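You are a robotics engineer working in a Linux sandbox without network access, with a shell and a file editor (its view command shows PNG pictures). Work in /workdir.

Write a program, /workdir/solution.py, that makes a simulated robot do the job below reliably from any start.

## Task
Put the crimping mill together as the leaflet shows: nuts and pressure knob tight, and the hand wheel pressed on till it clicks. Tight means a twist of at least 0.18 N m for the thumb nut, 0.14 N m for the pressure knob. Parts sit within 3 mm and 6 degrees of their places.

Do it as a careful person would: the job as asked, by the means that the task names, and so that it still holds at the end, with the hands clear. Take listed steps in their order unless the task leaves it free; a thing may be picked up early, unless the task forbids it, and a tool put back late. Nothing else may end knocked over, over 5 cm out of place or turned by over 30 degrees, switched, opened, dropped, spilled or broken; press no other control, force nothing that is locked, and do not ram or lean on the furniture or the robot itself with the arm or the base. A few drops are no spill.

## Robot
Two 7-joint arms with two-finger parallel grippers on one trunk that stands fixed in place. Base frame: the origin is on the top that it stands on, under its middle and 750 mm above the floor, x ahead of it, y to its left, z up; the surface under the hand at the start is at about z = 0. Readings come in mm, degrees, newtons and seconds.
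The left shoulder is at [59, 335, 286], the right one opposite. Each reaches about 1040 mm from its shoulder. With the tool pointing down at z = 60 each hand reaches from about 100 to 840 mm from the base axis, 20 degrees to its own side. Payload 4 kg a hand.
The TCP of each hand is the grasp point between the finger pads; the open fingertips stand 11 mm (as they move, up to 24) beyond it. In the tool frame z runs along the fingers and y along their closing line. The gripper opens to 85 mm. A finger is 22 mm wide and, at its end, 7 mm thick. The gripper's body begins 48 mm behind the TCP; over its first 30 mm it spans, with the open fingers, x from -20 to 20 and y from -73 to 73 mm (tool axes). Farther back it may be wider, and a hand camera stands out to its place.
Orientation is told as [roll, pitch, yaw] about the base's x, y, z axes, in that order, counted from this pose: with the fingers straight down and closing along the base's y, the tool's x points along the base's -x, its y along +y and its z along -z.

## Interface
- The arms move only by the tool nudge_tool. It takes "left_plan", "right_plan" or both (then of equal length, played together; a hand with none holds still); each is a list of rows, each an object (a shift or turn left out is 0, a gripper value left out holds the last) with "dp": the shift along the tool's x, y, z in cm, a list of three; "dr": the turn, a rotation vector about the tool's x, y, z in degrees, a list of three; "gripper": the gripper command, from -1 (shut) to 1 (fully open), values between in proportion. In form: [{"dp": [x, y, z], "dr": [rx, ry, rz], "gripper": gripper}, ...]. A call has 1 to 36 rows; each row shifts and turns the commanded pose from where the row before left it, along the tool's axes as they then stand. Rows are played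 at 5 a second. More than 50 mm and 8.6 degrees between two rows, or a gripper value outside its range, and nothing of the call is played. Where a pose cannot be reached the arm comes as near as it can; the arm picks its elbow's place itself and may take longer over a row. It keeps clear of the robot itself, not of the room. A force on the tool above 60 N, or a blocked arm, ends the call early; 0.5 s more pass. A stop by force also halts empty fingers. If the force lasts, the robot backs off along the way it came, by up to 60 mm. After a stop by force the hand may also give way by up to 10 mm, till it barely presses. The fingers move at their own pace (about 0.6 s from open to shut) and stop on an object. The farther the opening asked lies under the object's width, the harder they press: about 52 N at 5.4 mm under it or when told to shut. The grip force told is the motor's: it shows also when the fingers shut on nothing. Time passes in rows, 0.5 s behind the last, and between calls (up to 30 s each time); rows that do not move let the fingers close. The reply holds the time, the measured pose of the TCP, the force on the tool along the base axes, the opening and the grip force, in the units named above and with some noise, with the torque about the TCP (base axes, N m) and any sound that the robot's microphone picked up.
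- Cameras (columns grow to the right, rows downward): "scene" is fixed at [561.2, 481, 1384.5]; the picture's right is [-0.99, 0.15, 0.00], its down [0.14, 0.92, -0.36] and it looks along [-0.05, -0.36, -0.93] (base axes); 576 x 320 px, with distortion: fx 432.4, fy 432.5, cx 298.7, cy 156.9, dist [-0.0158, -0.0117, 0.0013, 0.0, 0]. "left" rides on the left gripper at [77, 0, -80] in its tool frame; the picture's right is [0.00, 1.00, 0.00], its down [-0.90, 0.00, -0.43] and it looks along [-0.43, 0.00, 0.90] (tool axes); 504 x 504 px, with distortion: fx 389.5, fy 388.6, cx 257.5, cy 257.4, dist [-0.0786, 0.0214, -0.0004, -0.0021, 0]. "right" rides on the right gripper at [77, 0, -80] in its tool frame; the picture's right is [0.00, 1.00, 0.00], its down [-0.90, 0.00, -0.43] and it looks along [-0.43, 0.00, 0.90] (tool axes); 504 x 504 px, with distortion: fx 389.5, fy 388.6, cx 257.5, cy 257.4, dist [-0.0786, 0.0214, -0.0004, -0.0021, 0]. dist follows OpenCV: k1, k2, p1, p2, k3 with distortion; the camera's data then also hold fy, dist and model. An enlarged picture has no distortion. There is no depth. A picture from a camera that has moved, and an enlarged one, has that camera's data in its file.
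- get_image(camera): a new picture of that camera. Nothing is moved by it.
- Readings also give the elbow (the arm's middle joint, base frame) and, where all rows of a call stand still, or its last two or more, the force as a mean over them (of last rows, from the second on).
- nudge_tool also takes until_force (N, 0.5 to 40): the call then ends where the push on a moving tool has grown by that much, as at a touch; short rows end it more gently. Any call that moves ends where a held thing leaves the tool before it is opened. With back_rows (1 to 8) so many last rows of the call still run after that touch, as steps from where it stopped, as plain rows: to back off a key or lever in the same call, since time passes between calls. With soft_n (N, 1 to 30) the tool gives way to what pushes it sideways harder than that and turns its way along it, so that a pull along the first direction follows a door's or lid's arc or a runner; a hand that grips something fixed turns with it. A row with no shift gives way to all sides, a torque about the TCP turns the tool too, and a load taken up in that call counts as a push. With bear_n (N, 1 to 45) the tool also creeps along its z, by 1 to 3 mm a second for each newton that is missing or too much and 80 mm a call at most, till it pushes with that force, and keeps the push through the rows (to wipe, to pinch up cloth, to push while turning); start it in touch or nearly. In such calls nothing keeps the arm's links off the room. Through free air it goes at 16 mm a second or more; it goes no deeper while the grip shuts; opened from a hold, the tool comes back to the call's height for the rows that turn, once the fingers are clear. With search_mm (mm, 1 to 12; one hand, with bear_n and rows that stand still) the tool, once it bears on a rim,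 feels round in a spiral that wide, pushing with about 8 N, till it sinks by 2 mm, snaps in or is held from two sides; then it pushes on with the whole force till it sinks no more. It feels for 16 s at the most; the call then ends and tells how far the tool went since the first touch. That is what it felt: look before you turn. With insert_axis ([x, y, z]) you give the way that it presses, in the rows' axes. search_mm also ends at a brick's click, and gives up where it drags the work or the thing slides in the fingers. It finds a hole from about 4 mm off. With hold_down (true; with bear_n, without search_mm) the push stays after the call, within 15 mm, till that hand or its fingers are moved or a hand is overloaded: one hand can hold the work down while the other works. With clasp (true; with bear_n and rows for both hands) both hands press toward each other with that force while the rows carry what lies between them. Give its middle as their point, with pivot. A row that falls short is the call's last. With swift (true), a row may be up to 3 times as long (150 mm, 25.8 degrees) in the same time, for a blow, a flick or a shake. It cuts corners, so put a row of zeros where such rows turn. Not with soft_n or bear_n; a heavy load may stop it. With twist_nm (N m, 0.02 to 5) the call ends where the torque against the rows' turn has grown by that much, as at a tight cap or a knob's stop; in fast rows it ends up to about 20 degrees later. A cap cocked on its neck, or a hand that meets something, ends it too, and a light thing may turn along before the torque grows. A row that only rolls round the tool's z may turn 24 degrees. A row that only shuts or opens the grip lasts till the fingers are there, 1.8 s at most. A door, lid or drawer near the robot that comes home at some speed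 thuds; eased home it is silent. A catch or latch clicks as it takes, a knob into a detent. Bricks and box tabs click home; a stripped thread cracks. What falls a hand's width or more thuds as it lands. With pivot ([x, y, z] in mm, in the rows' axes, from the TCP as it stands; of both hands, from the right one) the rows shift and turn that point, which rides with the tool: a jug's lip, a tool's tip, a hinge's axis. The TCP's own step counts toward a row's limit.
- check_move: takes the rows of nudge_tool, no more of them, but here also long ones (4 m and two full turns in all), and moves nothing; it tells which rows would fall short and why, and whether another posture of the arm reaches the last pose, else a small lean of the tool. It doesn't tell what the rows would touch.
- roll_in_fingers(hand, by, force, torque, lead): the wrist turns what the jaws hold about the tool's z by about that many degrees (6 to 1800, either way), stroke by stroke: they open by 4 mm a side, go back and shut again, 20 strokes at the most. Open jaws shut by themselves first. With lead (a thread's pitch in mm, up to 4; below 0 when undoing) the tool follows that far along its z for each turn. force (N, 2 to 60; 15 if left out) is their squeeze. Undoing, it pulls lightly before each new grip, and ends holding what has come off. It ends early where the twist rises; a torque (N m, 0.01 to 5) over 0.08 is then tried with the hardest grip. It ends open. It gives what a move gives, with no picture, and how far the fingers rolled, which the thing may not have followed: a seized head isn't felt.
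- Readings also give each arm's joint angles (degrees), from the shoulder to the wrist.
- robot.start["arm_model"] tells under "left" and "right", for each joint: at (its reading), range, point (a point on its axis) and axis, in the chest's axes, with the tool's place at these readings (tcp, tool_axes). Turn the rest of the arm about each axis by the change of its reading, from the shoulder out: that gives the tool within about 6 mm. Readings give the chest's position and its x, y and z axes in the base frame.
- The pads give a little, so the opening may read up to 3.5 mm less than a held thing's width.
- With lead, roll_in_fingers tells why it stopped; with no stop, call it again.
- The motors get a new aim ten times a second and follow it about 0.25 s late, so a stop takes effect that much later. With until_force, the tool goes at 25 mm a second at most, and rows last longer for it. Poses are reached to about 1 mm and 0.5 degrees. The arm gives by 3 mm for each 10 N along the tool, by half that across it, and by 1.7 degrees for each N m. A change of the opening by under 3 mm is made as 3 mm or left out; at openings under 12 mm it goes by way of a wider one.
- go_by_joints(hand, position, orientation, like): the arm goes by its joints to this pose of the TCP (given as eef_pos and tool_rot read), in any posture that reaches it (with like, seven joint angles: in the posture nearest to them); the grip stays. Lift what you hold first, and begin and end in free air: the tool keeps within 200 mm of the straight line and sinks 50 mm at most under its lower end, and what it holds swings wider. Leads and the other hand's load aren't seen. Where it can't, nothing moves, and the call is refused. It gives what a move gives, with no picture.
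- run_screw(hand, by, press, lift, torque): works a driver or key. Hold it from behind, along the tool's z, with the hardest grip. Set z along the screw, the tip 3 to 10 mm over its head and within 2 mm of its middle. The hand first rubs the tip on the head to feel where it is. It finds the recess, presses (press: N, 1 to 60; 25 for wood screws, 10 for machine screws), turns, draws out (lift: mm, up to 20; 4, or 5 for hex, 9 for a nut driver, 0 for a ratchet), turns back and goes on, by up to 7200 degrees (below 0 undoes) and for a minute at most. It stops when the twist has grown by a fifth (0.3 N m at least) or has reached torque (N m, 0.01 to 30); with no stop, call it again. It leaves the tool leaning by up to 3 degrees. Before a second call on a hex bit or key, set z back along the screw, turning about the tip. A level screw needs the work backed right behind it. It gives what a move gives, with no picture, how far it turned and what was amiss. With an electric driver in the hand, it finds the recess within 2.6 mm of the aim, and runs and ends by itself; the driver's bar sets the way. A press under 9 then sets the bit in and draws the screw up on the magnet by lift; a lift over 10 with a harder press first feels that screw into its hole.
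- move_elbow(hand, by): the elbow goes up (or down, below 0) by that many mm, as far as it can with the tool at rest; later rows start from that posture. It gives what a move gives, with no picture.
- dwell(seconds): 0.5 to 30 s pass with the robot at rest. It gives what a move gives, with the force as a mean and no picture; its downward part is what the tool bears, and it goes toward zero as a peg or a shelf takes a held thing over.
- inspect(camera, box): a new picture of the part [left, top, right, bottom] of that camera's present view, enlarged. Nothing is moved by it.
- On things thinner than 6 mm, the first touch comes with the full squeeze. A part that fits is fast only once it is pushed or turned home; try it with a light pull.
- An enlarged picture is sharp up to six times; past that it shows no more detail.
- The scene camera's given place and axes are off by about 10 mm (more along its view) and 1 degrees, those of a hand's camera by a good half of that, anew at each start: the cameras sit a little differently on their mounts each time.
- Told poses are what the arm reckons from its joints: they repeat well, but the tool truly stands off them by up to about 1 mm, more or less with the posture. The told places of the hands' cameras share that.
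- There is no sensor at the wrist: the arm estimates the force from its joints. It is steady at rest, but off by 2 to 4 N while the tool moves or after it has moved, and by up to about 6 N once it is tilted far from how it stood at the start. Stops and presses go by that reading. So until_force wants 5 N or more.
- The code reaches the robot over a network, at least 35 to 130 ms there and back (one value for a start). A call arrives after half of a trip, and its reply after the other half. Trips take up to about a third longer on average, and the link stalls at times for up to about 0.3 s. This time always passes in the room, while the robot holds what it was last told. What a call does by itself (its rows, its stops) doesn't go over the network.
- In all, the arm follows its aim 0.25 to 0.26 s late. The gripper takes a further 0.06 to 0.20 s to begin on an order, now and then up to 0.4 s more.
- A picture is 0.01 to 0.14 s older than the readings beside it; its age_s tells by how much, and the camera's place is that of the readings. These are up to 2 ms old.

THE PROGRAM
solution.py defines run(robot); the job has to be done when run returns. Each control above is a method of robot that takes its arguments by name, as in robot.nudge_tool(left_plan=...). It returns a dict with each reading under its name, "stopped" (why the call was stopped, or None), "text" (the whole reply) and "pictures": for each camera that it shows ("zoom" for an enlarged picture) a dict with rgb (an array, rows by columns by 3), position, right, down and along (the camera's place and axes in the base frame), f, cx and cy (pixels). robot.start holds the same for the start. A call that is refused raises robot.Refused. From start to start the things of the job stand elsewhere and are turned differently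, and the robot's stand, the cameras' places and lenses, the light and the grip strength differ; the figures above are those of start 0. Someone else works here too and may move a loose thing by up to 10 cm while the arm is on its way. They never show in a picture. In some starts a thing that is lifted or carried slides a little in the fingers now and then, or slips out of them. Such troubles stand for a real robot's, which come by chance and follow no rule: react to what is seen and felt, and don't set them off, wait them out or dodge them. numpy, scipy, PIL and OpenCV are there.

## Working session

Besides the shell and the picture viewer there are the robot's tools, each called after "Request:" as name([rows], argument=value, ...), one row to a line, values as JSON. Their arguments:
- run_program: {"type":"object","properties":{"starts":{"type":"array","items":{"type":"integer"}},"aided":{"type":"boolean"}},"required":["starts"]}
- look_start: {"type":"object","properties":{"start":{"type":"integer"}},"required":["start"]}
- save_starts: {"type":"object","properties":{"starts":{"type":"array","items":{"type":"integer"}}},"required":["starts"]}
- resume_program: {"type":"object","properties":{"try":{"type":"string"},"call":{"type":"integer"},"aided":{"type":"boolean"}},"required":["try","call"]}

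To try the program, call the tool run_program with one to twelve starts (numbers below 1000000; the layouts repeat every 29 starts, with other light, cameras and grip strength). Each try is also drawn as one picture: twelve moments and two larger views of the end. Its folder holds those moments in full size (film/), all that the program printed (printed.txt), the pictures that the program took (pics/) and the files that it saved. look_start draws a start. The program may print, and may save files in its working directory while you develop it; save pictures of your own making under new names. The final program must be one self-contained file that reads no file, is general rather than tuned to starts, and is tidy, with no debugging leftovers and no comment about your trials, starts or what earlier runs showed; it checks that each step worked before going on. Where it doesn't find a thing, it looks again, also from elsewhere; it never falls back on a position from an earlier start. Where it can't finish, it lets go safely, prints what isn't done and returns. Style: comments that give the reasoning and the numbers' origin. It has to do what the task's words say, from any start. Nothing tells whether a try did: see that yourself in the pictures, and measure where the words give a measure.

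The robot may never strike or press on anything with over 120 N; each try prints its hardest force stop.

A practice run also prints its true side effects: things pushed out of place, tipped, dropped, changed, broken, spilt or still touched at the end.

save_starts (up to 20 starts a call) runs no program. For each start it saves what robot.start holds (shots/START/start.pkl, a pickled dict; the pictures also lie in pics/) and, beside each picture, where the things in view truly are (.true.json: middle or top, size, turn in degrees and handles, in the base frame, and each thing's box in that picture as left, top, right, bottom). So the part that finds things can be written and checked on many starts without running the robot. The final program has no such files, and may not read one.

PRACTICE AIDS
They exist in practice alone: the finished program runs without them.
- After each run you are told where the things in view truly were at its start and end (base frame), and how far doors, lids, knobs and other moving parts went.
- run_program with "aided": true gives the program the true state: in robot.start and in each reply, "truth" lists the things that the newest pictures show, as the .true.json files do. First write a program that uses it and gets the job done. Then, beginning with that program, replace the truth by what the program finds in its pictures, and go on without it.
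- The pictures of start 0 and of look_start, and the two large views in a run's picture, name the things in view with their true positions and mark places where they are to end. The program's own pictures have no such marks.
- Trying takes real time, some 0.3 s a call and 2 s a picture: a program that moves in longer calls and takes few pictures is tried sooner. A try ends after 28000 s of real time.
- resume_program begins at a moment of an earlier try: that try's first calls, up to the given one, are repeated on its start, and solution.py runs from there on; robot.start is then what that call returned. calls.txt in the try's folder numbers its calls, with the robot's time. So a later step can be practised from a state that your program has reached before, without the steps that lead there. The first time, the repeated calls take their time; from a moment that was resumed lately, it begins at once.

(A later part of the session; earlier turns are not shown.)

```bash
cd /workdir/dev; cat m1_parts.py; cat t8.py; cat build.py
```

```text
# ---------------------------------------------------------------- the kit
# All sizes were measured on the parts with the hand cameras. A part's own axes are those that it has in the
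# finished mill: x along the rollers toward the hand wheel, y from the feed table to the delivery table, z up.
ORIGIN = np.zeros(3)
SIDES = (-1, 1)
BASE_TOP, SILL_TOP, TABLE_TOP, POST_TOP, YOKE_TOP, STUD_TOP = 14.0, 22.0, 47.0, 90.0, 98.0, 110.6
BASE_HALF, TRAY_HALF, TRAY_FLOOR = (75, 80), (133, 153), 5.0
STUDS = ((60, -20), (-60, 20))
LEAFLET_LEAN, TALLEST = 60.0, 270.0     # the leaflet is the tallest thing; till it is found, the hands stay above that


def frame_shape():
    shape = Shape(2.37)
    shape.box(-75, 75, -80, 80, 2, BASE_TOP)
    for sx, sy in itertools.product(SIDES, SIDES):
        shape.slot(36 * sx, 52 * sy, BASE_TOP, 2.25, 17.3, 1.2)
        # A post, with a chamfer of 1.5 x 2 mm on the three sides that lead a bearing in.
        x0, x1, y0, y1, neck = 54 * sx, 66 * sx, 10.4 * sy, 30 * sy, POST_TOP - 2
        shape.box(x0, x1, y0, y1, BASE_TOP, neck, edges=False)
        shape.box(x0 + 1.5 * sx, x1 - 1.5 * sx, y0 + 1.5 * sy, y1, BASE_TOP, POST_TOP, edges=False)
        shape.rectangle(x0 + 1.5 * sx, x1 - 1.5 * sx, y0 + 1.5 * sy, y1, POST_TOP)
        shape.line((x0, y0, neck), (x1, y0, neck))
        for x in (x0, x1):
            shape.line((x, y0, SILL_TOP), (x, y0, neck))
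            shape.line((x, y1, BASE_TOP), (x, y1, neck))
            shape.line((x, y0, neck), (x, y1, neck))
    for x, y in STUDS:
        shape.box(x - 6, x + 6, -10.4, 10.4, BASE_TOP, SILL_TOP, edges=False)
        for face in (x - 6, x + 6):
            shape.line((face, -10.4, SILL_TOP), (face, 10.4, SILL_TOP))
        shape.rod(np.array([x, y, 0]), 2, POST_TOP, STUD_TOP - 1, 3, rims=(0, 0))
        shape.arc(np.array([x, y, STUD_TOP]), 2, 2.3, least=10)
    return shape


def table_shape(slotted):
    shape = Shape(2.37)
    shape.box(-48, 48, -25, 25, 35, 41)
    for sx in SIDES:
        shape.box(34 * sx, 38 * sx, -17, 17, 0, 35)
        if slotted:
            shape.slot(24 * sx, -3, 41, 1.7, 10.3, 1.0)
    return shape


def guide_shape():
    shape = Shape(1.13, fillet=0.8)
    shape.box(-4, 4, -19, 19, -3.7, 10)
    shape.box(-1.5, 1.5, -10.1, 10.1, -10, -3.7)
    return shape


def bearing_shape(height, notches):
    """An H seen from above, whose grooves take the posts; notches tells the ends (-1, 1) that take a shaft."""
    shape = Shape(1.13)
    thick, wide, core, groove, notch, top = 9.4, 14.0, 10.0, 6.4, 4.25, height / 2
    for sy in SIDES:
        shape.box(-thick, thick, sy * notch, sy * core, -top, top, edges=False)
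        for sx in SIDES:
            shape.box(sx * groove, sx * thick, sy * core, sy * wide, 1.5 - top, top - 1.5, edges=False)
            shape.box(sx * (groove + 1.2), sx * thick, sy * core, sy * wide, -top, top, edges=False)
            shape.line((sx * thick, sy * wide, -top), (sx * thick, sy * wide, top))
            shape.line((sx * groove, sy * wide, 1 - top), (sx * groove, sy * wide, top - 1))
            for sz in SIDES:
                shape.line((sx * thick, sy * notch * (sz in notches), sz * top), (sx * thick, sy * wide, sz * top))
                shape.line((sx * thick, sy * wide, sz * top), (sx * (groove + 1), sy * wide, sz * top))
                shape.line((sx * groove, sy * core, sz * (top - 1)), (sx * groove, sy * wide, sz * (top - 1)))
        for sz in SIDES:
            shape.line((-groove, sy * core, sz * top), (groove, sy * core, sz * top))
            if sz in notches:
                shape.line((-thick, sy * notch, sz * top), (thick, sy * notch, sz * top))
    shape.box(-thick, thick, -notch, notch, notch * (-1 in notches) - top, top - notch * (1 in notches), edges=False)
    for sz, sx in itertools.product(notches, SIDES):
        shape.arc(np.array([sx * thick, 0, sz * top]), 0, notch, *((200, 340) if sz > 0 else (20, 160)))
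    return shape


def roller_shape(driven):
    """The fluted drum, and at -x the gear; the tips of the teeth make its outline, their flanks its rims."""
    shape = Shape(1.87, rough=0.3)
    shape.rod(ORIGIN, 0, -48.5, 48.5, 13.95, rims=(0, 0))
    shape.rod(ORIGIN, 0, -49.1, 49.1, 12.7, outline=False)
    shape.rod(ORIGIN, 0, -72, -49.1, 4, rims=(0, 0))
    shape.rod(ORIGIN, 0, -80.7, -72.1, 14.8, rims=(0, 0))
    for x in (-80.9, -71.9):
        shape.arc(x * EX, 0, 14)
    shape.rod(ORIGIN, 0, -83, -80.7, 4, rims=(1, 0))
    if driven:
        shape.rod(ORIGIN, 0, 49.1, 73, 4, rims=(0, 0))
        shape.rod(ORIGIN, 0, 73, 80, 7.5)
        shape.rod(ORIGIN, 0, 80, 91, 4, rims=(0, 1))
    else:
        shape.rod(ORIGIN, 0, 49.1, 69, 4, rims=(0, 1))
    return shape


def bar_shape():
    shape = Shape(2.37)
    shape.box(-66.6, 66.6, -9.6, 9.6, -3.9, 3.9)
    for sx in SIDES:
        shape.box(66.6 * sx, 70.6 * sx, -13.8, 13.8, -3.9, 3.9)
    return shape


def yoke_shape():
    shape = Shape(2.37)
    shape.box(-70, 70, -28, 28, -4, 4)
    for (x, y), radius in zip(STUDS + ((0, 0),), (3.75, 3.75, 4.3)):
        for z in (-4, 4):
            shape.arc(np.array([x, y, z]), 2, radius, least=16)
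    return shape


def nut_shape():
    shape = Shape(1.13, rough=0.35)
    shape.rod(ORIGIN, 2, 5.8, 14.3, 12.8, rims=(1, 0))
    shape.rod(ORIGIN, 2, 0, 5.8, 7, rims=(1, 0))
    shape.arc(15 * EZ, 2, 12.1)
    for z in (0, 15):
        shape.arc(z * EZ, 2, 3.2)
    return shape


def knob_shape():
    shape = Shape(1.13, rough=0.65)
    shape.rod(ORIGIN, 2, 21.9, 33.9, 16.8, rims=(1, 0))
    shape.rod(ORIGIN, 2, 0, 21.9, 4, rims=(1, 0))
    shape.arc(34.9 * EZ, 2, 16.0)
    return shape


def wheel_shape():
    shape = Shape(1.13, rough=0.55)
    shape.rod(ORIGIN, 0, -6, 6, 22.8)
    shape.arc(6 * EX, 0, 4.24)
    shape.arc(-6 * EX, 0, 5.3)
    shape.rod(15 * EZ, 0, 6, 22, 4.6, rims=(0, 1))
    return shape


def tray_shape(fixtures):
    """A tray of 269 x 309 mm with its wooden fixtures (x, y, half sizes, top)."""
    shape = Shape(5.0, rough=0.8, backdrop=True)
    shape.box(-133, 133, -153, 153, 0, 5, edges=False)
    for side in SIDES:
        shape.box(128 * side, 134.5 * side, -153, 153, 0, 10, edges=False)
        shape.box(-133, 133, 148 * side, 154.5 * side, 0, 10, edges=False)
        shape.line((133 * side, -135, 10), (133 * side, 135, 10))
        shape.line((-115, 153 * side, 10), (115, 153 * side, 10))
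    for x, y, half_x, half_y, top in fixtures:
        shape.box(x - half_x, x + half_x, y - half_y, y + half_y, 5, top, edges=False)
        shape.rectangle(x - half_x, x + half_x, y - half_y, y + half_y, top)
    return shape


def leaflet_shape():
    """The board of 420 x 302 mm that leans back, from the middle of its foot; with the grid printed on it."""
    shape, lean = Shape(6.0), turn(EX, LEAFLET_LEAN)
    shape.boxes.append((lean @ shift(0, 152.5, -3), np.array([210, 152.5, 2.5])))
    for u in (-210, 210, *(80.7 * (np.arange(6) - 2.5))):
        shape.line(carry(lean, (u, 10, 0)), carry(lean, (u, 272.5, 0)))
    for v in (3, 305, *(10 + 87.5 * np.arange(4))):
        shape.line(carry(lean, (-200, v, 0)), carry(lean, (200, v, 0)))
    return shape


def stand_shape():
    """What of the robot itself stands on the table: the mast in its middle and the feet of the arms."""
    shape = Shape()
    shape.rod(ORIGIN, 2, 0, 330, 55, rims=(0, 0), outline=False)
    for side in SIDES:
        shape.rod(np.array([60, 330 * side, 0]), 2, 0, 330, 50, rims=(0, 0), outline=False)
    return shape


class Faces:
    """Two opposite faces to grip, width apart along the axis across, and the patch of them that the pads should cover.

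    enough is the part of the patch (mm^2) that makes a sure grip; fits tells whether the fingers are then out of
    the way at the part's seat. The tips reach bite mm past the patch where there is room, since a thin plate would
    soon slide out. axes has its origin in the patch's middle and its y across.
    """

    def __init__(self, across, width, centre, half, enough, fits=True, bite=2.5):
        self.width, self.enough, self.fits, self.bite = width, enough, fits, bite
        self.axes = upright(across, EX if across[2] else EZ, centre)
        steps = [np.arange(0.25 - h, h, 0.5) if h else np.zeros(1) for h in half]
        self.patch = centre + np.stack(np.meshgrid(*steps), -1).reshape(-1, 3)

    def turned(self, pose):
        other = copy.copy(self)
        other.axes, other.patch = pose @ self.axes, carry(pose, self.patch)
        return other

    def hold(self, grip):
        """How sure the grip is (0 to 1) with the tool at this pose in the part's axes."""
        x, _, z = carry(inverse(grip), self.patch).T
        return min(1.0, 0.25 * np.count_nonzero((np.abs(x) < 11) & (z < finger_tip(self.width) - 0.5)) / self.enough)


HALF_TURN = [np.eye(4), turn(EZ, 180)]
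ANY_WAY_UP = HALF_TURN + [turn(EX, 180), turn(EY, 180)]


def all_round(axis):
    return [turn(axis, degrees) for degrees in range(0, 360, 15)]


class Kind:
    """A kind of part.

    twins are the turns that leave it the same, round the axis (0 or 2) that it is round about, if any.
    It comes to its seat from the side that way points to, begins to engage entry mm before the seat, and may be
    let go up to drop mm above it, guided as it is there. The last tight mm are pressed, or screwed where there is
    a thread (its pitch in mm, the twist to give in N m). stored are its poses on the trays' wooden fixtures.
    Over the span of x that black gives, it is black instead of its colour.
    """

    def __init__(self, name, shape, colour, twins, faces=(), seats=(), entry=0.0, drop=0.0, round_about=None, way=EZ,
                 stored=(), black=(0, 0), tight=0.0, thread=None):
        self.name, self.shape, self.colour, self.twins, self.way, self.stored = name, shape, colour, twins, way, list(stored)
        self.seats, self.entry, self.drop, self.round_about = seats, entry, drop, round_about
        self.tight, self.thread = tight, thread
        self.faces = list(faces) if round_about is None else [f.turned(t) for f in faces for t in twins[:12]]
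        self.middle, self.radius, self.black = shape.middle, shape.radius, black

    def patches(self, eye):
        """Points that this eye (own axes) should see in each colour, drawn in so that none falls on the background."""
        faces = self.shape.sketch(eye)[2]
        black = (faces[:, 0] > self.black[0]) & (faces[:, 0] < self.black[1])
        groups = [(self.colour, faces[~black])] + [("black", faces[black])] * int(black.sum() > 1)
        return [(colour, 0.8 * points + 0.2 * points.mean(0)) for colour, points in groups]

    def laid(self, rotation, height=0.0):
        """The pose with this rotation that has the middle over the origin and the lowest point at this height."""
        return shift(*-carry(rotation, self.middle)[:2], height - carry(rotation, self.shape.skin)[:, 2].min()) @ rotation

    def rests(self):
        """The ways that the part can lie on a level top, upright first: on each face of its hull that holds it."""
        planes, weight, rests = ConvexHull(self.shape.skin).equations, self.shape.skin.mean(0), []
        for plane in planes[np.argsort(planes[:, 2])]:
            down, height = plane[:3], -plane @ (*weight, 1)
            # A table stays on end, with its weight 46 mm up; the longer parts don't.
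            if height < 50 and (planes @ (*(weight + height * down), 1)).max() < 0.3 and all(
                    angle_between(twin[:3, :3] @ down, -rest[2, :3]) > 14 for rest in rests for twin in self.twins):
                rests.append(self.laid(swing(down, -EZ)))
        return rests

    def attitudes(self):
        """All ways up that the part can have when it leans on something, about 15 degrees apart."""
        attitudes = []
        for n, z in enumerate(np.linspace(-1, 1, 180)):
            down = turn(EZ, 137.5 * n)[:3, :3] @ (np.sqrt(1 - z * z), 0, z)     # the golden angle spreads them evenly
            if all(angle_between(twin[:3, :3] @ down, -other[2, :3]) > 10 for other in attitudes for twin in self.twins):
                attitudes.append(self.laid(swing(down, -EZ)))
        return attitudes

    def tilt(self, pose):
        """By how many degrees a part at this pose lies off the way up that it has in the mill."""
        return min(angle_between((pose @ twin)[:3, 2], EZ) for twin in self.twins)

    def handicap(self, pose):
        """A cost for the way up that a part lies: by its tilt, and more where no grip could take it straight to its seat."""
        direct = self.tilt(pose) < 110 and any(faces.fits and abs((pose @ faces.axes)[2, 1]) < 0.65 for faces in self.faces)
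        return self.tilt(pose) / 10 + 10 * (not direct)

    def period(self, rest):
        """By how many degrees a part that lies so has to be turned about the vertical to look the same."""
        if self.round_about == 2 and abs(rest[2, 2]) > 0.99:
            return 1
        return 360 if self.unlike(rest, turn(EZ, 180) @ rest) else 180

    def unlike(self, a, b):
        """Whether two poses differ by more than a fit makes good, or the part's symmetry."""
        if np.linalg.norm(carry(a, self.middle) - carry(b, self.middle)) > max(4.0, 0.15 * self.radius):
            return True
        return apart_in_turn(a, b @ np.array(self.twins)).min() > 14


def table_kind(name, colour, slotted, y):
    # It is seated by its plate's edges. To turn it over, a leg is taken by its edges or sides, or the plate is pinched.
    faces = [Faces(EY, 50, (0, 0, 38), (9, 0, 3), 100, bite=8.0)]
    for side in SIDES:
        faces += [Faces(EY, 34, (36 * side, 0, 14), (2, 0, 10), 100, fits=False, bite=6.0),
                  Faces(EX, 4, (36 * side, 0, 15), (0, 9, 9), 400, fits=False),
                  Faces(EZ, 6, (0, 15 * side, 38), (9, 9, 0), 300, fits=False)]
    return Kind(name, table_shape(slotted), colour, HALF_TURN[:2 - slotted], faces, [shift(0, y, TABLE_TOP - 41)],
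                entry=BASE_TOP + 41 - TABLE_TOP, drop=1.0)


def bearing_kind(name, colour, height, notches, bottom, drop):
    faces = [Faces(EX, 18.8, ORIGIN, (0, 9, height / 2), 190),
             Faces(EY, 28, ORIGIN, (9, 0, height / 2), 190, fits=False),
             Faces(EZ, height, ORIGIN, (9, 9, 0), 190, fits=False)]
    # It has 0.4 mm of play on the posts and is kept to the outer end of that, since the rollers end 0.6 mm from it.
    return Kind(name, bearing_shape(height, notches), colour, ANY_WAY_UP if len(notches) == 2 else HALF_TURN, faces,
                [shift(x, 0, bottom + height / 2) for x in (-60.3, 60.3)], entry=POST_TOP - bottom, drop=drop)


def roller_kind(name, colour, driven, height):
    return Kind(name, roller_shape(driven), colour, all_round(EX), [Faces(EY, 27.5, ORIGIN, (9, 0, 2), 72)],
                [shift(0, 0, height)], entry=POST_TOP + 4 - height, drop=10.0, round_about=0,
                stored=[shift(0, 0, 25)], black=(-81.5, -71.5))


FRAME = Kind("frame", frame_shape(), "crimson", HALF_TURN)
FEED = table_kind("feed table", "cream", True, -52)
DELIVERY = table_kind("delivery table", "teal", False, 52)
GUIDE = Kind("paper guide", guide_shape(), "red", HALF_TURN,
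             [Faces(EX, 8, (0, 0, 3.5), (0, 9, 6.5), 190), Faces(EY, 38, (0, 0, 3.5), (4, 0, 6.5), 150)],
             [shift(x, -55, TABLE_TOP + 3.7) for x in (-24, 24)], entry=6.3, drop=1.0)
LOW = bearing_kind("low bearing", "brass", 12.3, (1,), SILL_TOP, 24.0)
LOWER = roller_kind("lower roller", "steel", True, 34.05)
MIDDLE = bearing_kind("middle bearing", "pale", 27.3, (-1, 1), 34.3, 3.0)
UPPER = roller_kind("upper roller", "blue", False, 61.35)
TOP = bearing_kind("top bearing", "black", 18.0, (-1,), 61.6, 7.0)
BAR = Kind("pressure bar", bar_shape(), "steel", ANY_WAY_UP, [Faces(EY, 19.2, ORIGIN, (9, 0, 4), 130, bite=5.0)],
           [shift(0, 0, 83.6)], entry=10.4, drop=2.0, stored=[shift(0, 0, 18)])
YOKE = Kind("yoke", yoke_shape(), "crimson", HALF_TURN, [Faces(EY, 56, ORIGIN, (9, 0, 4), 130, bite=6.0)],
            [shift(0, 0, 94)], entry=STUD_TOP - POST_TOP, drop=2.0, stored=[shift(0, 0, 18)])
# Nuts (M6) and knob (M8) get twice the twist that is asked for, since the wrist reads it only to 0.12 N m.
NUT = Kind("thumb nut", nut_shape(), "brass", all_round(EZ), [Faces(EY, 25.6, (0, 0, 10.4), (3, 0, 4.5), 50)],
           [shift(x, y, YOKE_TOP) for x, y in STUDS], entry=STUD_TOP - YOKE_TOP, round_about=2, tight=5.7, thread=(1.0, 0.38))
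KNOB = Kind("pressure knob", knob_shape(), "black", all_round(EZ), [Faces(EY, 33.6, (0, 0, 28.4), (3, 0, 6), 66)],
            [shift(0, 0, 88.2)], entry=9.8, round_about=2, stored=[shift(0, 0, 8.6)], tight=5.6, thread=(1.25, 0.31))
WHEEL = Kind("hand wheel", wheel_shape(), "pale", all_round(EX), [Faces(EY, 45.6, ORIGIN, (6, 0, 3), 72)],
             [shift(85, 0, 34.05)], entry=12.0, round_about=0, way=EX,
             stored=[shift(0, 0, 30) @ crank for crank in all_round(EX)[::2]], black=(9, 23), tight=2.0)
# The leaflet's steps 2 to 13, in its order.
PARTS = (FEED, DELIVERY, GUIDE, LOW, LOWER, MIDDLE, UPPER, TOP, BAR, YOKE, NUT, KNOB, WHEEL)

ROLLER_TRAY = Kind("roller tray", tray_shape([(-100, -70, 12, 50, 13)] + [
    (x, y, 3, 14, 28) for x in (-40, 80) for y in (45, 112)]), "grey", HALF_TURN[:1])
YOKE_TRAY = Kind("yoke tray", tray_shape([(-85, 75, 3, 70, 14), (-5, 75, 3, 70, 14), (85, 25, 15, 15, 19),
                                          (75, 100, 14, 22, 16)]), "grey", HALF_TURN[:1])
BARE_TRAY = Kind("tray", tray_shape([]), "grey", HALF_TURN)
STAND = Kind("robot's stand", stand_shape(), "pale", HALF_TURN[:1])
LEAFLET = Kind("leaflet", leaflet_shape(), "pale", HALF_TURN[:1])


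class Thing:
    """One thing in the room; seat is its pose in the frame's axes once it has been fitted there."""

    def __init__(self, kind, pose):
        self.kind, self.pose, self.seat = kind, pose, None
        self.set_down = 0           # how often a hand has set it down on its way
        self.lost = False           # whether it has gone missing; pose is then where it was last

    @property
    def middle(self):
        return carry(self.pose, self.kind.middle)


def finger_tip(opening):
    """How far the tips stand beyond the TCP: 11 mm when open and 24 mm when shut, on links of 57.5 mm."""
    return 11.5 + np.sqrt(57.5 ** 2 - (37 - (85 - opening) / 2) ** 2) - 44


@functools.cache
def hand_shape(opening, whole=True):
    """The gripper at this opening (whole mm) in the tool's axes; whole adds what its camera can't see."""
    shape, inner, tip = Shape(), opening / 2, finger_tip(opening)
    for side in SIDES:
        shape.box(-11, 11, side * inner, side * (inner + 7), tip - 37.5, tip, edges=False)
        shape.box(-7.5, 7.5, side * inner, side * (inner + 13.5), tip - 38, tip - 7, edges=False)
        shape.box(-14, 14, side * (inner + 2), side * (inner + 35), tip - 65, tip - 37, edges=False)
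        shape.box(-19.5, 19.5, side * min(inner + 2, 13), side * (inner + 13), -60, tip - 39, edges=False)
    shape.box(-20, 20, -73, 73, -95, -48, edges=False)
    if whole:
        shape.box(64, 100, -16, 16, -115, -74, edges=False)
        shape.box(-57, -32, -25, 25, -123, -79, edges=False)
        shape.rod(ORIGIN, 2, -170, -90, 45, rims=(0, 0), outline=False)
        shape.rod(ORIGIN, 2, -360, -170, 68, rims=(0, 0), outline=False)
    return shape


from dv import *
import os
seen=set()
for d in sorted(glob.glob('/workdir/runs/03[02]_*')+glob.glob('/workdir/runs/02[79]_*'),reverse=True):
    run=os.path.basename(d); lay=int(run.split('start')[1])%29
    if lay in seen or not glob.glob(d+'/state_*'): continue
    try: job=job_from(run,None)
    except Exception as e: continue
    if not job.loose(WHEEL): continue
    seen.add(lay); t=time.time(); h0=heading(job.frame.pose[:3,0])
    for h in job.hands: place(h,h.rest)
    job.choose_front(); t1=time.time()-t
    w=job.loose(WHEEL)[0]; job.parts=[w]
    for kind in (LOWER,YOKE,NUT,KNOB):
        for seat in kind.seats:
            th=Thing(kind,job.frame.pose@seat); th.seat=seat; job.parts.append(th)
    p=job.plan(w); way=job.frame.pose[:3,0]
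    wp=p.target if p and p.seat is not None else job.frame.pose@WHEEL.seats[0]
    c,hand,pose,hold=job.pressing_plan(job.frame.pose,wp,job.relief(w))
    loc=inverse(job.frame.pose)@pose
    print(f"{lay:2d} front {heading(way):4.0f}{'*' if abs(wrap(heading(way)-h0))>90 else ' '} crank0 {w.pose[2,2]:.2f}", p and f"{'PARK' if p.seat is None else 'seat'} {p.hand.side[0]} {p.cost:.1f} tilt {tilt_of(w.pose@p.grip):.0f} lean {tilt_of(p.target@p.grip):.0f} crank {wp[2,2]:.2f}",
      f"| press {hand.side[0]} {c:.1f} lean {np.degrees(np.arcsin(-loc[0,2])):.0f} aside {np.degrees(np.arctan2(loc[1,2],-loc[2,2])):.0f} tq {hand.torque(pose,40*way):.1f} strain {hand.strain(pose):.1f} hold strain {job.other(hand).strain(hold):.1f} ({t1:.0f}s)",flush=True)
import sys,glob,os
os.chdir('/workdir/dev')
mods=sorted(glob.glob('m[0-8]_*.py'))
tail=sys.argv[1:] or ['m9_run.py']
open('/workdir/solution.py','w').write(''.join(open(m).read() for m in mods+tail).rstrip()+'\n')
```

```bash
cd /workdir/dev; sed -n 248,356p m7_job.py; cat m9_run.py x_log.py x_res.py x_run.py
```

```text
    def match_load(self, hand):
        """New views of the part in the fingers, its Fit in the tool's axes, and whether that means that it has slid."""
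        thing, shape = hand.load, hand.load.kind.shape
        views = [hand.look(carry(hand.pose @ hand.load_pose, shape.middle), 2 * shape.radius + 25), hand.look()]
        tool, pads = views[0].tool, inverse(hand.taken)
        pads[:3, 3] = hand.faces.axes[:3, 3]
        others, expected = self.around(thing, tool @ hand.load_pose), tool @ hand.taken
        # The pads leave it free only to slide and turn between them, and it does so only now and then.
        firm = information_about(pads, (0.4, 0.3, 0.6, 0.5, 1.0, 0.5))
        free = information_about(pads, (4.0, 0.3, 5.0, 0.5, 10.0, 0.5))
        best = fit_edges(shape, tool @ hand.load_pose, views, 3, firm, others, expected)
        slides = [*itertools.product((0,), (0, 3, 6), (0, -8, 8, -18, 18)), *itertools.product((-6, -3, 3, 6), (0, 4), (0,))]
        starts = [shift(aside * np.cross(rising(tool), tool[:3, 1]) - down * rising(tool)) @ expected @ pads @ turn(EY, angle)
                  @ inverse(pads) for aside, down, angle in slides[:None if best.support < 0.85 else 1]]
        other = max((fit_edges(shape, start, views, 3, free, others, expected) for start in starts), key=lambda fit: fit.support)
        slid = other.support > max(best.support + 0.08, 0.45)
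        best = other if slid else best
        return views, Fit(inverse(tool) @ best.pose, best.support), slid

    def sight_load(self, hand):
        """Takes afresh how the part sits in the fingers. Returns the views, or None if they don't show the part."""
        views, fit, slid = self.match_load(hand)
        if slid or fit.support < 0.4:
            # Edges behind the part can pass for its own, so it is matched once more against another background.
            here = hand.aim
            hand.glide(shift(0, 0, 14) @ here, 7)
            views, fit, slid = self.match_load(hand)
            hand.glide(here, 7)
        if fit.support < 0.4:
            return None
        hand.load_pose, hand.taken = fit.pose, fit.pose if slid else hand.taken
        return views

    # -------- letting go
    def lift_clear(self, hand):
        """Rises till the fingers have room to open fully."""
        lift = self.relief().lift(carry(hand.aim, hand_shape(85).skin), 4) + 10
        if lift > 0:
            hand.glide(shift(0, 0, max(lift, 30)) @ hand.aim, 10)
        hand.open_to(85)

    def let_go(self, hand):
        thing, hand.load = hand.load, None
        thing.pose = hand.pose @ hand.load_pose
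        opening = max(hand.opening, hand.faces.width + RELEASE_SLACK)
        hand.open_to(opening)
        here, out, above = self.way_up(thing, hand.aim, opening)
        hand.follow(steps_between(here, out, 10) + steps_between(out, above, 10))
        self.lift_clear(hand)

    def set_down(self, hand, target):
        hand.travel(shift(0, 0, 25) @ target @ inverse(hand.load_pose), self.relief())
        self.sight_load(hand)
        goal = target @ inverse(hand.load_pose)
        hand.follow(steps_between(hand.aim, shift(0, 0, 15) @ goal, 8) + steps_between(
            shift(0, 0, 15) @ goal, shift(0, 0, -2) @ goal, 3), until_force=6)
        self.let_go(hand)

    def put_back(self, hand):
        """Sets the load down where it was taken, or at a free place if that was on the frame."""
        thing = hand.load
        targets = [thing.pose]
        if np.linalg.norm(thing.middle - self.frame.middle) < FRAME.radius:
            spots = sum(self.spot_targets(thing.kind, self.relief()), [])
            targets = [pose for twins in spots for pose, _ in twins] or targets
        tools = np.array(targets) @ inverse(hand.load_pose)
        self.set_down(hand, targets[np.argmin(hand.strain(tools) + 0.1 * tilt_of(tools))])

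    # -------- seating
    def tool_for(self, hand, seat, short):
        """The tool's pose that holds its load so many mm short of the seat."""
        return self.frame.pose @ shift(hand.load.kind.way * short) @ seat @ inverse(hand.load_pose)

    def line_up(self, hand, seat):
        """Brings the load before its seat and corrects by sight, with the load and the frame in the same pictures."""
        kind, near = hand.load.kind, False
        # The frame may have been moved, so it is looked at before the load goes down beside its posts.
        hover = self.tool_for(hand, seat, kind.entry + HOVER + 6)
        rise = STUD_TOP + 10 - carry(hover, hand.outline())[:, 2].min()
        if rise > 25 and apart(hand.pose, hover)[0] > 20 and np.isfinite(hand.strain(shift(0, 0, rise) @ hover)):
            hand.travel(shift(0, 0, rise) @ hover, self.relief())
            if not self.sight_frame([hand.look()]):
                self.find_frame()
        for _ in range(6):
            if not near:
                hand.travel(self.tool_for(hand, seat, kind.entry + HOVER + 6), self.relief())
            views = self.sight_load(hand)
            if not views:
                raise Trouble(f"the {kind.name} isn't seen in the fingers as it was taken")
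            near = self.sight_frame(views)
            if not near:
                self.find_frame()
                continue
            goal = self.tool_for(hand, seat, kind.entry + HOVER)
            distance, angle = apart(hand.pose, goal)
            if distance < 1.2 and angle < 1:
                return
            hand.glide(goal, 8)
        if not near:
            raise Trouble(f"the frame isn't seen beside the {kind.name}")

    def insert(self, hand, seat):
        """Brings the load as far into its seat as it goes freely. Where it catches, it is tried a little aside."""
        kind, way = hand.load.kind, self.frame.pose[:3, :3] @ hand.load.kind.way
        # The pads fix it along their closing line. Between them it may have slid, and toward the camera that hardly shows.
        between_pads = unit(np.cross(kind.way, (seat @ inverse(hand.load_pose))[:3, 1]))
        steps = between_pads, 0.9 * np.cross(between_pads, kind.way), 2.2 * between_pads
        for aside in [ORIGIN] * 2 + [side * step for step in steps for side in SIDES]:
def run(robot):
    job = Job(robot)
    for step in (job.assemble, job.withdraw):
        try:
            step()
        except (Trouble, ArithmeticError, ValueError, cv2.error) as trouble:
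            print(f"Stopped: {trouble}.")
    missing = [kind.name for kind in PARTS for _ in job.free_seats(kind)]
    print(f"Not fitted: {', '.join(missing)}." if missing else "The mill is put together.")


# ---- development only: logging, overlays, state
import pickle, time, os, traceback, glob
np.set_printoptions(precision=2, suppress=True, linewidth=200)
_LOG = open("log.txt", "w")
_N = {"call": 0, "pic": 0, "t0": time.time()}
_print = print
def log(*a, **k):
    _print(*a, file=_LOG, **k); _LOG.flush()
def print(*a, **k):
    log("!!", *a, **k); _print(f"[{_N['call']}]", *(str(x)[:170] for x in a), **k)
_call = Link.call
def _logged(self, control, **a):
    t = time.time()
    r = _call(self, control, **a)
    _N["call"] += 1
    if control not in ("inspect", "get_image"):
        side = a.get("hand") or ("left" if "left_plan" in a else "right")
        rows = a.get(side + "_plan", [])
        opts = {k: v for k, v in a.items() if not k.endswith("_plan") and k != "hand"}
        extra = [l[:150] for l in r["text"].split("\n") if not l.startswith(("left_", "right_", "chest", "time_s", "left joints", "right joints", "stops so far"))]
        if any("leant" in l or "limit" in l or "heard" in l or "blocked" in l for l in extra): log(f"   NOTE #{_N['call']} {side} F={r.get(side+'_wrist_force')}", extra)
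        log(f"      #{_N['call']} t={r.get('time_s')} real={time.time()-t:.1f} {control[:6]} {side[0]} n={len(rows)} {opts or ''} p={r.get(side+'_eef_pos')} r={r.get(side+'_tool_rot')} F={r.get(side+'_wrist_force')} M={r.get(side+'_moment')} w={r.get(side+'_width')} g={r.get(side+'_grip_force')} {extra or ''}" + (f" j={[round(v) for v in r[side+'_joint angles']]}" if len(rows) > 9 else ""))
    return r
Link.call = _logged
def snap(tag, views, items, others=()):
    ims = []
    for v in views[-4:]:
        im = np.ascontiguousarray(v.rgb.copy())
        for shape, pose in items:
            if pose is not None:
                for u in v.project(carry(pose, v.edges_of(shape, pose, [o for o in others if o[0] is not shape])[0])):
                    cv2.circle(im, (int(u[0] * 16), int(u[1] * 16)), 12, (0, 255, 0), -1, cv2.LINE_AA, 4)
        ims.append(im)
    h = max(i.shape[0] for i in ims)
    cv2.imwrite(f"s{_N['call']:04d}_{tag.replace(' ', '')}.jpg", np.hstack([np.pad(i, ((0, h - i.shape[0]), (0, 0), (0, 0))) for i in ims])[:, :, ::-1], [1, 82])
_FITS = []
_fit = fit_edges
def fit_edges(*a, **k):
    f = _fit(*a, **k); _FITS.append(f); del _FITS[:-60]
    return f
def spy(owner, name, after, before=None):
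    inner = owner[name] if isinstance(owner, dict) else getattr(owner, name)
    def outer(*a, **k):
        memo = before(*a, **k) if before else None
        r = inner(*a, **k)
        after(r, memo, *a, **k)
        return r
    owner.__setitem__(name, outer) if isinstance(owner, dict) else setattr(owner, name, outer)
def fresh(value=None):
    _FITS.clear(); return value
def _read(r, memo, views, kind, place, floor, others, known=()):
    if r[1] is not None:
        log(f"   read {kind.name} merit {r[0]:.2f} at {carry(r[1], kind.middle).round(1)} tilt {kind.tilt(r[1]):.0f}" + (f" moved {twist_of(inverse(known[0]) @ r[1])}" if known else ""))
    if known: snap("exam" + kind.name, views, [(kind.shape, r[1])], others)
spy(globals(), "read_part", _read)
spy(globals(), "leaflet_in", lambda r, m, views: (log("   leaflet", None if r is None else twist_of(r)), snap("leaf", views, [(LEAFLET.shape, r)])))
spy(globals(), "recognise", lambda r, m, views, kind, *a, **k: log(f"   recognise {kind.name} {r.support:.2f} {r.pose[:3, 3]}") if len(a[0]) == 1 else None)
spy(Job, "find_leaflet", lambda r, m, job, hand: log("   leaflet fit", twist_of(job.leaflet.pose), max(f.support for f in _FITS[-7:])))
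spy(Job, "calibrate", lambda r, m, job, hand, *a: log("   mount", hand.side, twist_of(hand.mount), "frame", twist_of(job.frame.pose)))
spy(Job, "list_contents", lambda r, m, job, tray, views: snap("tray", views, [(t.kind.shape, t.pose) for t in job.standing()]))
spy(Job, "turn_down", lambda r, m, job, hand, seat: log("   turned", r, twist_of(inverse(job.frame.pose @ seat) @ hand.pose @ hand.load_pose)))
spy(globals(), "read_tumbled", lambda r, m, views, kind, c, reach, others: (log(f"   tumbled {kind.name} merit {r[0]:.2f}", None if r[1] is None else (carry(r[1], kind.middle).round(1), round(kind.tilt(r[1])))), snap("tumbled", views, [(kind.shape, r[1])], others)))
spy(Job, "seek", lambda r, m, job, kind: log("   sought", kind.name))
spy(Job, "choose_front", lambda r, m, job: log("   front", heading(job.frame.pose[:3, 0])))
def _sf(r, before, job, views):
    f = max(_FITS[::-1], key=lambda f: (f.pose is job.frame.pose, f.support))
    log(f"   frame {r} sup {f.support:.2f} n {f.count} moved {twist_of(inverse(before) @ f.pose)}")
    if f.support < 0.65: snap("frame", views, [(FRAME.shape, f.pose)], job.around(job.frame))
spy(Job, "sight_frame", _sf, lambda job, views: fresh(job.frame.pose))
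def _sl(r, before, job, hand):
    log(f"   load firm {_FITS[0].support:.2f} n {_FITS[0].count} slid {max(f.support for f in _FITS[1:]):.2f} {'SLID' if r[2] else ''} moved {twist_of(r[1].pose @ inverse(before))}")
    snap("load", r[0], [(hand.load.kind.shape, r[0][0].tool @ r[1].pose)])
spy(Job, "match_load", _sl, lambda job, hand: fresh(hand.load_pose))
_merit = merit
def merit(fit, kind, views, others, whole=True):
    m = _merit(fit, kind, views, others, whole)
    if not whole: _SEAT.append((round(float(m), 2), fit.count, round(float(fit.pose[2, 3]), 1))); _SEAT_VIEWS[:] = [views, others]
    return m
_SEAT, _SEAT_VIEWS = [], []
_ss = Job.sight_seat
def sight_seat(job, hand, thing, seat, allowed=SEATED):
    _SEAT.clear()
    try: return _ss(job, hand, thing, seat, allowed)
    finally:
        log(f"   seat {thing.kind.name} off {twist_of(inverse(job.frame.pose @ seat) @ thing.pose)} {len(_SEAT)} {sorted(_SEAT[-int((thing.kind.entry+4)/3+1+2*(thing.kind.round_about==0)+4*(not thing.kind.thread)):], reverse=True)[:3]}")
        if _SEAT: snap("seat" + thing.kind.name, _SEAT_VIEWS[0], [(thing.kind.shape, thing.pose)], _SEAT_VIEWS[1])
Job.sight_seat = sight_seat
spy(Job, "drag_free", lambda r, m, job, t: log(f"   dragged {t.kind.name} from {m} to {t.middle} lost {t.lost}"), lambda job, t: t.middle)
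spy(Job, "examine", lambda p, m, job, t, old: p and log(f"   plan {t.kind.name} {'PARK ' + str(round(t.kind.tilt(p.target))) + str(p.target[:3, 3]) if p.seat is None else ''} {p.hand.side} cost {p.cost:.1f} drop {p.drop:.1f} tilt {tilt_of(t.pose @ p.grip):.0f} lean {tilt_of(p.target @ p.grip):.0f} hold {p.faces.hold(p.grip):.2f} w {p.faces.width}"))
spy(Job, "insert", lambda r, m, job, hand, seat: log("   inserted", twist_of(inverse(job.frame.pose @ seat) @ hand.pose @ hand.load_pose)))
KINDS = {k.name: k for k in (*PARTS, FRAME, ROLLER_TRAY, YOKE_TRAY, BARE_TRAY, LEAFLET)}
def save_state(job, kind):
    th = lambda t: (t.kind.name, t.pose, t.seat, t.set_down, t.lost)
    st = dict(frame=th(job.frame), leaflet=th(job.leaflet), trays=[th(t) for t in job.trays], parts=[th(t) for t in job.parts],
              hands=[(h.mount, h.offset, dict(h.lens, rgb=np.zeros(h.lens["rgb"].shape, bool))) for h in job.hands], arm_model=job.link.readings["arm_model"], readings={k: v for k, v in job.link.readings.items() if k != "pictures"})
    pickle.dump(st, open(f"state_{_N['call']}.pkl", "wb"))
    log(f"== {kind.name} at call {_N['call']} t {job.link.readings['time_s']} real {time.time()-_N['t0']:.0f} cpu {time.process_time():.0f}")
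spy(Job, "fit", lambda *a: None, save_state)
def load_state(robot, path):
    st = pickle.load(open(path, "rb"))
    _N["call"] = int(path.split("_")[-1][:-4])
    class R:
        def __getattr__(s, n): return getattr(robot, n)
    r = R(); r.start = dict(st["readings"], pictures={s: h[2] for s, h in zip(("left", "right"), st["hands"])})
    job = Job(r)
    def th(n, p, s, d, l=False):
        t = Thing(KINDS[n], p); t.seat, t.set_down, t.lost = s, d, l; return t
    job.frame, job.leaflet = th(*st["frame"]), th(*st["leaflet"])
    job.trays, job.parts = [th(*t) for t in st["trays"]], [th(*t) for t in st["parts"]]
    for h, (m, o, _) in zip(job.hands, st["hands"]): h.mount, h.offset = m, o; h.aim = h.pose; h.leaflet = job.leaflet.pose
    return job
def guarded(job, steps):
    for step in steps:
        try: step()
        except Trouble as trouble: print("Stopped:", trouble)
        except Exception:
            log(traceback.format_exc()); _print(traceback.format_exc()[-500:])
    print("missing", [kind.name for kind in PARTS for _ in job.free_seats(kind)], job.link.readings["time_s"], round(time.time() - _N["t0"]))
def go_on(job, kinds=PARTS):
    for kind in kinds:
        while job.free_seats(kind): job.persist(job.fit, kind)
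def run(robot):
    job = load_state(robot, "/workdir/runs/030_start90/state_265.pkl")
    guarded(job, (lambda: go_on(job, (LOW,)), job.withdraw))
def run(robot):
    job = Job(robot)
    guarded(job, (job.assemble, job.withdraw))
```

```bash
cd /workdir/dev; cat m4_plan.py; cat dv.py
```

```text
# ---------------------------------------------------------------- planning grips
class Relief:
    """The height of all that stands on the table, in cells of 1 mm."""

    CORNER, SIZE = np.array([-200, -950]), np.array([1400, 1900])

    def __init__(self, things, ground=0.0):
        heights = np.full(self.SIZE, ground, np.float32)
        for thing in things:
            (x, y), patch = relief_patch(thing.kind.shape, tuple(thing.pose.round(4).ravel()))
            part = heights[x:x + patch.shape[0], y:y + patch.shape[1]]
            np.maximum(part, patch, out=part)
        self.grown = {0: heights}

    @classmethod
    def cells(cls, points):
        return np.clip(np.rint(points[..., :2]).astype(int) - cls.CORNER, 0, cls.SIZE - 1)

    def heights(self, points, room=0):
        """The greatest height within room mm (an even number) of each point."""
        if room not in self.grown:
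            # Crosses and squares in turn grow it by an octagon, which is near enough to a circle and much quicker.
            crossed = cv2.dilate(self.grown[0], cv2.getStructuringElement(cv2.MORPH_CROSS, (3, 3)), iterations=room // 2)
            self.grown[room] = cv2.dilate(crossed, np.ones((room + 1, room + 1)))
        return self.grown[room][tuple(self.cells(points).T)]

    def lift(self, points, room=0):
        """How far the points have to rise to be clear of everything within room mm; below 0 where they are."""
        return float((self.heights(points, room) - points[:, 2]).max())


@functools.lru_cache(64)
def relief_patch(shape, pose):
    """The heights of a shape at a pose (16 numbers), found by rays from far above, and the first cell of them."""
    pose, far = np.reshape(pose, (4, 4)), 1e6
    cells = Relief.cells(carry(pose, shape.skin))
    low, high = np.maximum(cells.min(0) - 2, 0), np.minimum(cells.max(0) + 3, Relief.SIZE)
    x, y = np.mgrid[low[0]:high[0], low[1]:high[1]]
    feet, back = np.c_[np.c_[x.ravel(), y.ravel()] + Relief.CORNER, np.zeros(x.size)], inverse(pose)
    entry = shape.entry(carry(back, (*pose[:2, 3], far)), carry(back, feet), 0.0)
    return low, (far * (1 - entry)).reshape(x.shape).astype(np.float32)


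APPROACH_SLACK, RELEASE_SLACK = 9, 4    # by how much the fingers stand wider than the part, before and after the grip
TIP_GAP = 0.8                           # between the finger tips and what lies under them
STEEPEST = 56                           # degrees of tilt; beyond, the gripper's body comes down on the table
LEAST_HOLD = 0.2


@functools.cache
def finger_sweep(width, slack):
    """Points all over the hand, both shut on this width and opened by the slack."""
    return np.vstack([hand_shape(round(width + slack)).skin, hand_shape(round(width), False).skin])


def rising(tool):
    """The way up between the pads, along which the fingers come to a part and leave it."""
    return unit(EZ - tool[2, 1] * tool[:3, 1])


def raised(tool, height):
    return shift(rising(tool) * height / rising(tool)[2]) @ tool


def drawn_back(tool, relief, points, spare=0.0, room=0):
    """The tool's pose, raised till the points are clear of all within room mm, but for spare mm; None if they never are."""
    for _ in range(3):
        lift = relief.lift(carry(tool, points), room) + TIP_GAP - spare
        if lift < 0.05:
            return tool
        tool = raised(tool, lift)
    return None


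def way_out(kind, pose, tool, opening):
    """From where the opened hand can rise past the very part that it grips at this pose.

    That is where it stands, or else 30 mm back along its fingers; None if neither will do.
    """
    def fouls(tool, way):
        points, way = carry(inverse(pose) @ tool, hand_shape(round(opening), False).skin), way @ pose[:3, :3]
        near = np.linalg.norm(np.cross(points - kind.middle, way), axis=1) < kind.radius + 1
        return (kind.shape.entry(1e5 * way, points[near], 0.5) < 1).any()

    if not fouls(tool, rising(tool)):
        return tool
    back = tool @ shift(0, 0, -30)
    return None if fouls(tool, -tool[:3, 2]) or fouls(back, rising(back)) else back


def has_room(kind, pose, tool, width, slack, relief, spare=0.0):
    """Whether the hand can come to this grip and leave it, opened by the slack."""
    out = way_out(kind, pose, tool, width + slack)
    return out is not None and all(relief.lift(carry(place, finger_sweep(width, slack))) <= spare for place in (tool, out))


def cramped(tool, relief, points):
    """A cost for what stands within 2 and 4 mm beside the hand, since places are known to about that."""
    return sum(np.clip(0.3 * relief.lift(carry(tool, points), room), 0, 1.5) for room in (2, 4))


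def grips_on(kind, pose, relief):
    """All grips on a part that lies at this pose: (faces, the tool's pose in the part's axes, cost)."""
    grips = []
    for faces in kind.faces:
        if abs((pose @ faces.axes)[2, 1]) > 0.65:
            continue
        points = finger_sweep(faces.width, APPROACH_SLACK)
        for angle, flip in itertools.product(range(0, 360, 5), (0, 180)):
            central = faces.axes @ turn(EY, angle) @ turn(EZ, flip)
            tilt = tilt_of(pose @ central)
            if tilt > STEEPEST:
                continue
            reach = carry(inverse(central), faces.patch)[:, 2].max() + faces.bite
            deepest = pose @ central @ shift(0, 0, reach - finger_tip(faces.width))
            # A finger is wider than a small part, so beside a rim it may have room only higher up or off the middle.
            for aside, room in ((0, 0), (0, 4), (-5, 0), (5, 0))[:4 if kind.round_about is None else 2]:
                tool = drawn_back(shift(aside * np.cross(rising(deepest), deepest[:3, 1])) @ deepest, relief, points, room=room)
                if tool is None or faces.hold(inverse(pose) @ tool) < LEAST_HOLD:
                    continue
                squeeze = cramped(tool, relief, points)
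                if has_room(kind, pose, tool, faces.width, APPROACH_SLACK, relief):
                    grips.append((faces, inverse(pose) @ tool, 0.03 * tilt + 0.1 * abs(aside) + squeeze))
                if not (aside or room or squeeze):
                    break
    return grips


def roomier_steps(points, relief, centre):
    """The best level steps by which a part (its points) could slide to more room, and not far from the centre."""
    def buried(step):
        return np.count_nonzero(relief.heights(points + step) > points[:, 2] + 2)

    def crowding(step):
        near = [np.mean(relief.heights(points + step, room) > points[:, 2].min() + 6) for room in (4, 12, 20, 30)]
        return sum(near) + np.linalg.norm(step) / 1000 + np.linalg.norm(points.mean(0) + step - centre) / 2000

    steps = [length * turn(EZ, way)[:3, 0] for way in range(0, 360, 20) for length in (15, 25, 40)]
    free = [step for step in steps if all(buried(share * step) <= buried(ORIGIN) + 3 for share in (0.25, 0.5, 0.75, 1))]
    return sorted(free, key=crowding)[:8]


class Plan:
    """How a part is moved: by which hand and grip, to which pose, and how far short of that it is let go.

    seat is that pose in the frame's axes, or None if the part is only set down to be taken afresh.
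    """

    def __init__(self, hand, faces, grip, target, seat, drop, cost):
        self.hand, self.faces, self.grip, self.target = hand, faces, grip, target
        self.seat, self.drop, self.cost = seat, drop, cost


def plans_for(kind, pose, grips, targets, hands, relief):
    """Yields ways to bring a part from its pose to one of the targets (pose, seat), roughly the cheapest first.

    hands holds what each hand costs in itself.
    """
    if not grips or not targets:
        return
    seated = targets[0][1] is not None
    held = np.array([grip for _, grip, _ in grips])
    placed = np.array([target for target, _ in targets])[None] @ held[:, None]
    lean = tilt_of(placed)
    fits = np.array([faces.fits or not seated for faces, _, _ in grips])[:, None]
    pairs = np.argwhere(fits & (lean < STEEPEST))
    placed, lean, by_grip = placed[tuple(pairs.T)], lean[tuple(pairs.T)], pairs[:, 0]
    used, by_used = np.unique(by_grip, return_inverse=True)
    common = np.array([grips[g][2] + 4 * (1 - grips[g][0].hold(held[g])) for g in used])[by_used] + 0.05 * lean
    taken, above = pose @ held[used], shift(0, 0, 20 + kind.entry * seated)
    threaded = seated and kind.thread is not None
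    costs = np.array([common + extra + 2 * (threaded and ~hand.can_screw(placed))
                      + (0.002 * apart_in_turn(hand.pose, taken)
                         + np.maximum(hand.strain(taken), hand.strain(shift(0, 0, 50) @ taken)))[by_used]
                      + np.maximum(hand.strain(placed), hand.strain(above @ placed)) for hand, extra in hands.items()])
    for h, pair in zip(*np.unravel_index(np.argsort(costs, axis=None), costs.shape)):
        if not np.isfinite(costs[h, pair]):
            return
        (faces, grip, _), (target, seat) = grips[pairs[pair, 0]], targets[pairs[pair, 1]]
        points, allowed = finger_sweep(faces.width, RELEASE_SLACK), kind.drop * seated
        tool = drawn_back(target @ grip, relief, points, allowed)
        if tool is None:
            continue
        shallower = inverse(target) @ tool
        hold = faces.hold(shallower)
        if not (hold >= LEAST_HOLD and has_room(kind, target, tool, faces.width, RELEASE_SLACK, relief, allowed)
                and has_room(kind, pose, pose @ shallower, faces.width, APPROACH_SLACK, relief)):
            continue
        drop = float(np.clip(relief.lift(carry(tool, points)) + TIP_GAP, 0, allowed))
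        more = 4 * (faces.hold(grip) - hold) + 0.03 * drop + (0 if seated else cramped(tool, relief, points))
        yield costs[h, pair], Plan(list(hands)[h], faces, shallower, target, seat, drop, costs[h, pair] + more)


def cheapest(plans):
    """The best of plans that come with a rising lower bound of their cost; None if there is none."""
    best = None
    for bound, plan in plans:
        if best and bound >= best.cost:
            break
        if not best or plan.cost < best.cost:
            best = plan
    return best


import pickle,sys,glob,time
import numpy as np, cv2
from sheet import sheet
np.set_printoptions(precision=2,suppress=True,linewidth=170)
def load(*names):
    for n in names:
        exec(compile(open(f'/workdir/dev/{n}.py').read(),n+'.py','exec'),globals())
def cam_of(p):
    C=np.eye(4); M=np.array([p['right'],p['down'],p['along']]).T
    U,_,V=np.linalg.svd(M); C[:3,:3]=U@V; C[:3,3]=p['position']; return C
def overlay(view,items,scale=1,others=()):
    im=cv2.resize(view.rgb,None,fx=scale,fy=scale,interpolation=cv2.INTER_CUBIC) if scale!=1 else view.rgb.copy()
    im=np.ascontiguousarray(im)
    for k,(sh,T) in enumerate(items):
        pts,_=view.edges_of(sh,T,others)
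        for u in view.project(carry(T,pts)):
            u=(u+.5)*scale-.5
            cv2.circle(im,(int(round(u[0]*16)),int(round(u[1]*16))),14,[(0,255,0),(0,80,255),(255,255,0),(255,0,255)][k%4],-1,cv2.LINE_AA,4)
    return im
import json
def zv(f):
    j=json.load(open(f[:-4]+'.json')); rgb=np.ascontiguousarray(cv2.imread(f)[:,:,::-1])
    told=upright(j['down'],j['along'],j['position'])
    return View(rgb,j['f'],(j['cx'],j['cy']),told,[(hand_shape(85,False),told@inverse(NOMINAL_MOUNT))])
def sv(S,k):
    d=S['views'][k]
    return View(cv2.imdecode(d['rgb'],1),d['f'],d['c'],d['camera'],[(hand_shape(85,False),d['told']@inverse(NOMINAL_MOUNT))] if k!='scene' else [])
load(*[f[:-3] for f in sorted(glob.glob('m[0-8]_*.py'))])
def run_state(run, call=None):
    fs=sorted(glob.glob(f'/workdir/runs/{run}/state_*.pkl'),key=lambda f:int(f.split('_')[-1][:-4]))
    return pickle.load(open(fs[0] if call is None else f'/workdir/runs/{run}/state_{call}.pkl','rb'))
def run_view(run, call, mount=None, opening=85):
    f=glob.glob(f'/workdir/runs/{run}/pics/{call:03d}_zoom.png')[0]; v=zv(f); v.told=v.camera.copy(); v.tool=v.told@inverse(NOMINAL_MOUNT)
    v.blockers=[(hand_shape(round(opening),False),v.tool)]
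    if mount is not None: v.camera=v.told@mount
    return v
def pano(run, first, mount):
    h=Hand.__new__(Hand); h.lens={'rgb':np.zeros((504,504,3)),'f':389.5}; it=iter(range(first,first+4))
    h.picture=lambda box: run_view(run,next(it),mount)
    return h.panorama()
KINDS = {k.name: k for k in (*PARTS, FRAME, ROLLER_TRAY, YOKE_TRAY, BARE_TRAY, LEAFLET)}
def job_from(run, call):
    st=run_state(run,call)
    class R: pass
    r=R(); r.start=dict(st["readings"], pictures={s: h[2] for s, h in zip(("left", "right"), st["hands"])})
    job=Job(r)
    def th(n,p,s,d,l=False):
        t=Thing(KINDS[n],p); t.seat,t.set_down,t.lost=s,d,l; return t
    job.frame, job.leaflet = th(*st["frame"]), th(*st["leaflet"])
    job.trays, job.parts = [th(*t) for t in st["trays"]], [th(*t) for t in st["parts"]]
    for h,(m,o,_) in zip(job.hands,st["hands"]): h.mount,h.offset=m,o; h.aim=h.pose; h.leaflet=job.leaflet.pose
    return job
def place(h,P):
    h.link.readings[f'{h.side}_eef_pos']=P[:3,3]-h.offset; h.link.readings[f'{h.side}_tool_rot']=Rotation.from_matrix((P@inverse(FINGERS_DOWN))[:3,:3]).as_euler('xyz',degrees=True); h.aim=h.pose
def told(p,r):
    P=shift(p); P[:3,:3]=Rotation.from_euler('xyz',r,degrees=True).as_matrix(); return P@FINGERS_DOWN
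def pics_before(run, call):
    """numbers of the zoom pictures, in the order taken, with my call numbers"""
    zs=sorted(int(f.split('/')[-1].split('_')[0]) for f in glob.glob(f'/workdir/runs/{run}/pics/*_zoom.png'))
    calls=[int(l.split()[0]) for l in open(f'/workdir/runs/{run}/calls.txt') if 'inspect' in l]
    return dict(zip(calls,zs))
def graded(view,shape,pose,others=(),scale=2,crop=None):
    pts,n=view.edges_of(shape,pose,others); px=view.project(carry(pose,pts)); pl,st=view.steps_across(px,n,3)
    al=max(1.2,.2*view.scale_at(pose[:3,3])); ag=(np.sqrt(np.clip((st-FAINT)/(PLAIN-FAINT),0,1))*(np.abs(pl)<al)).max(1)
    im=cv2.resize(view.rgb,None,fx=scale,fy=scale,interpolation=cv2.INTER_CUBIC)
    for u,a in zip(px,ag):
        u=(u+.5)*scale-.5; cv2.circle(im,(int(u[0]*16),int(u[1]*16)),20,(0,255,0) if a>.5 else (255,0,0),-1,cv2.LINE_AA,4)
    return im
```

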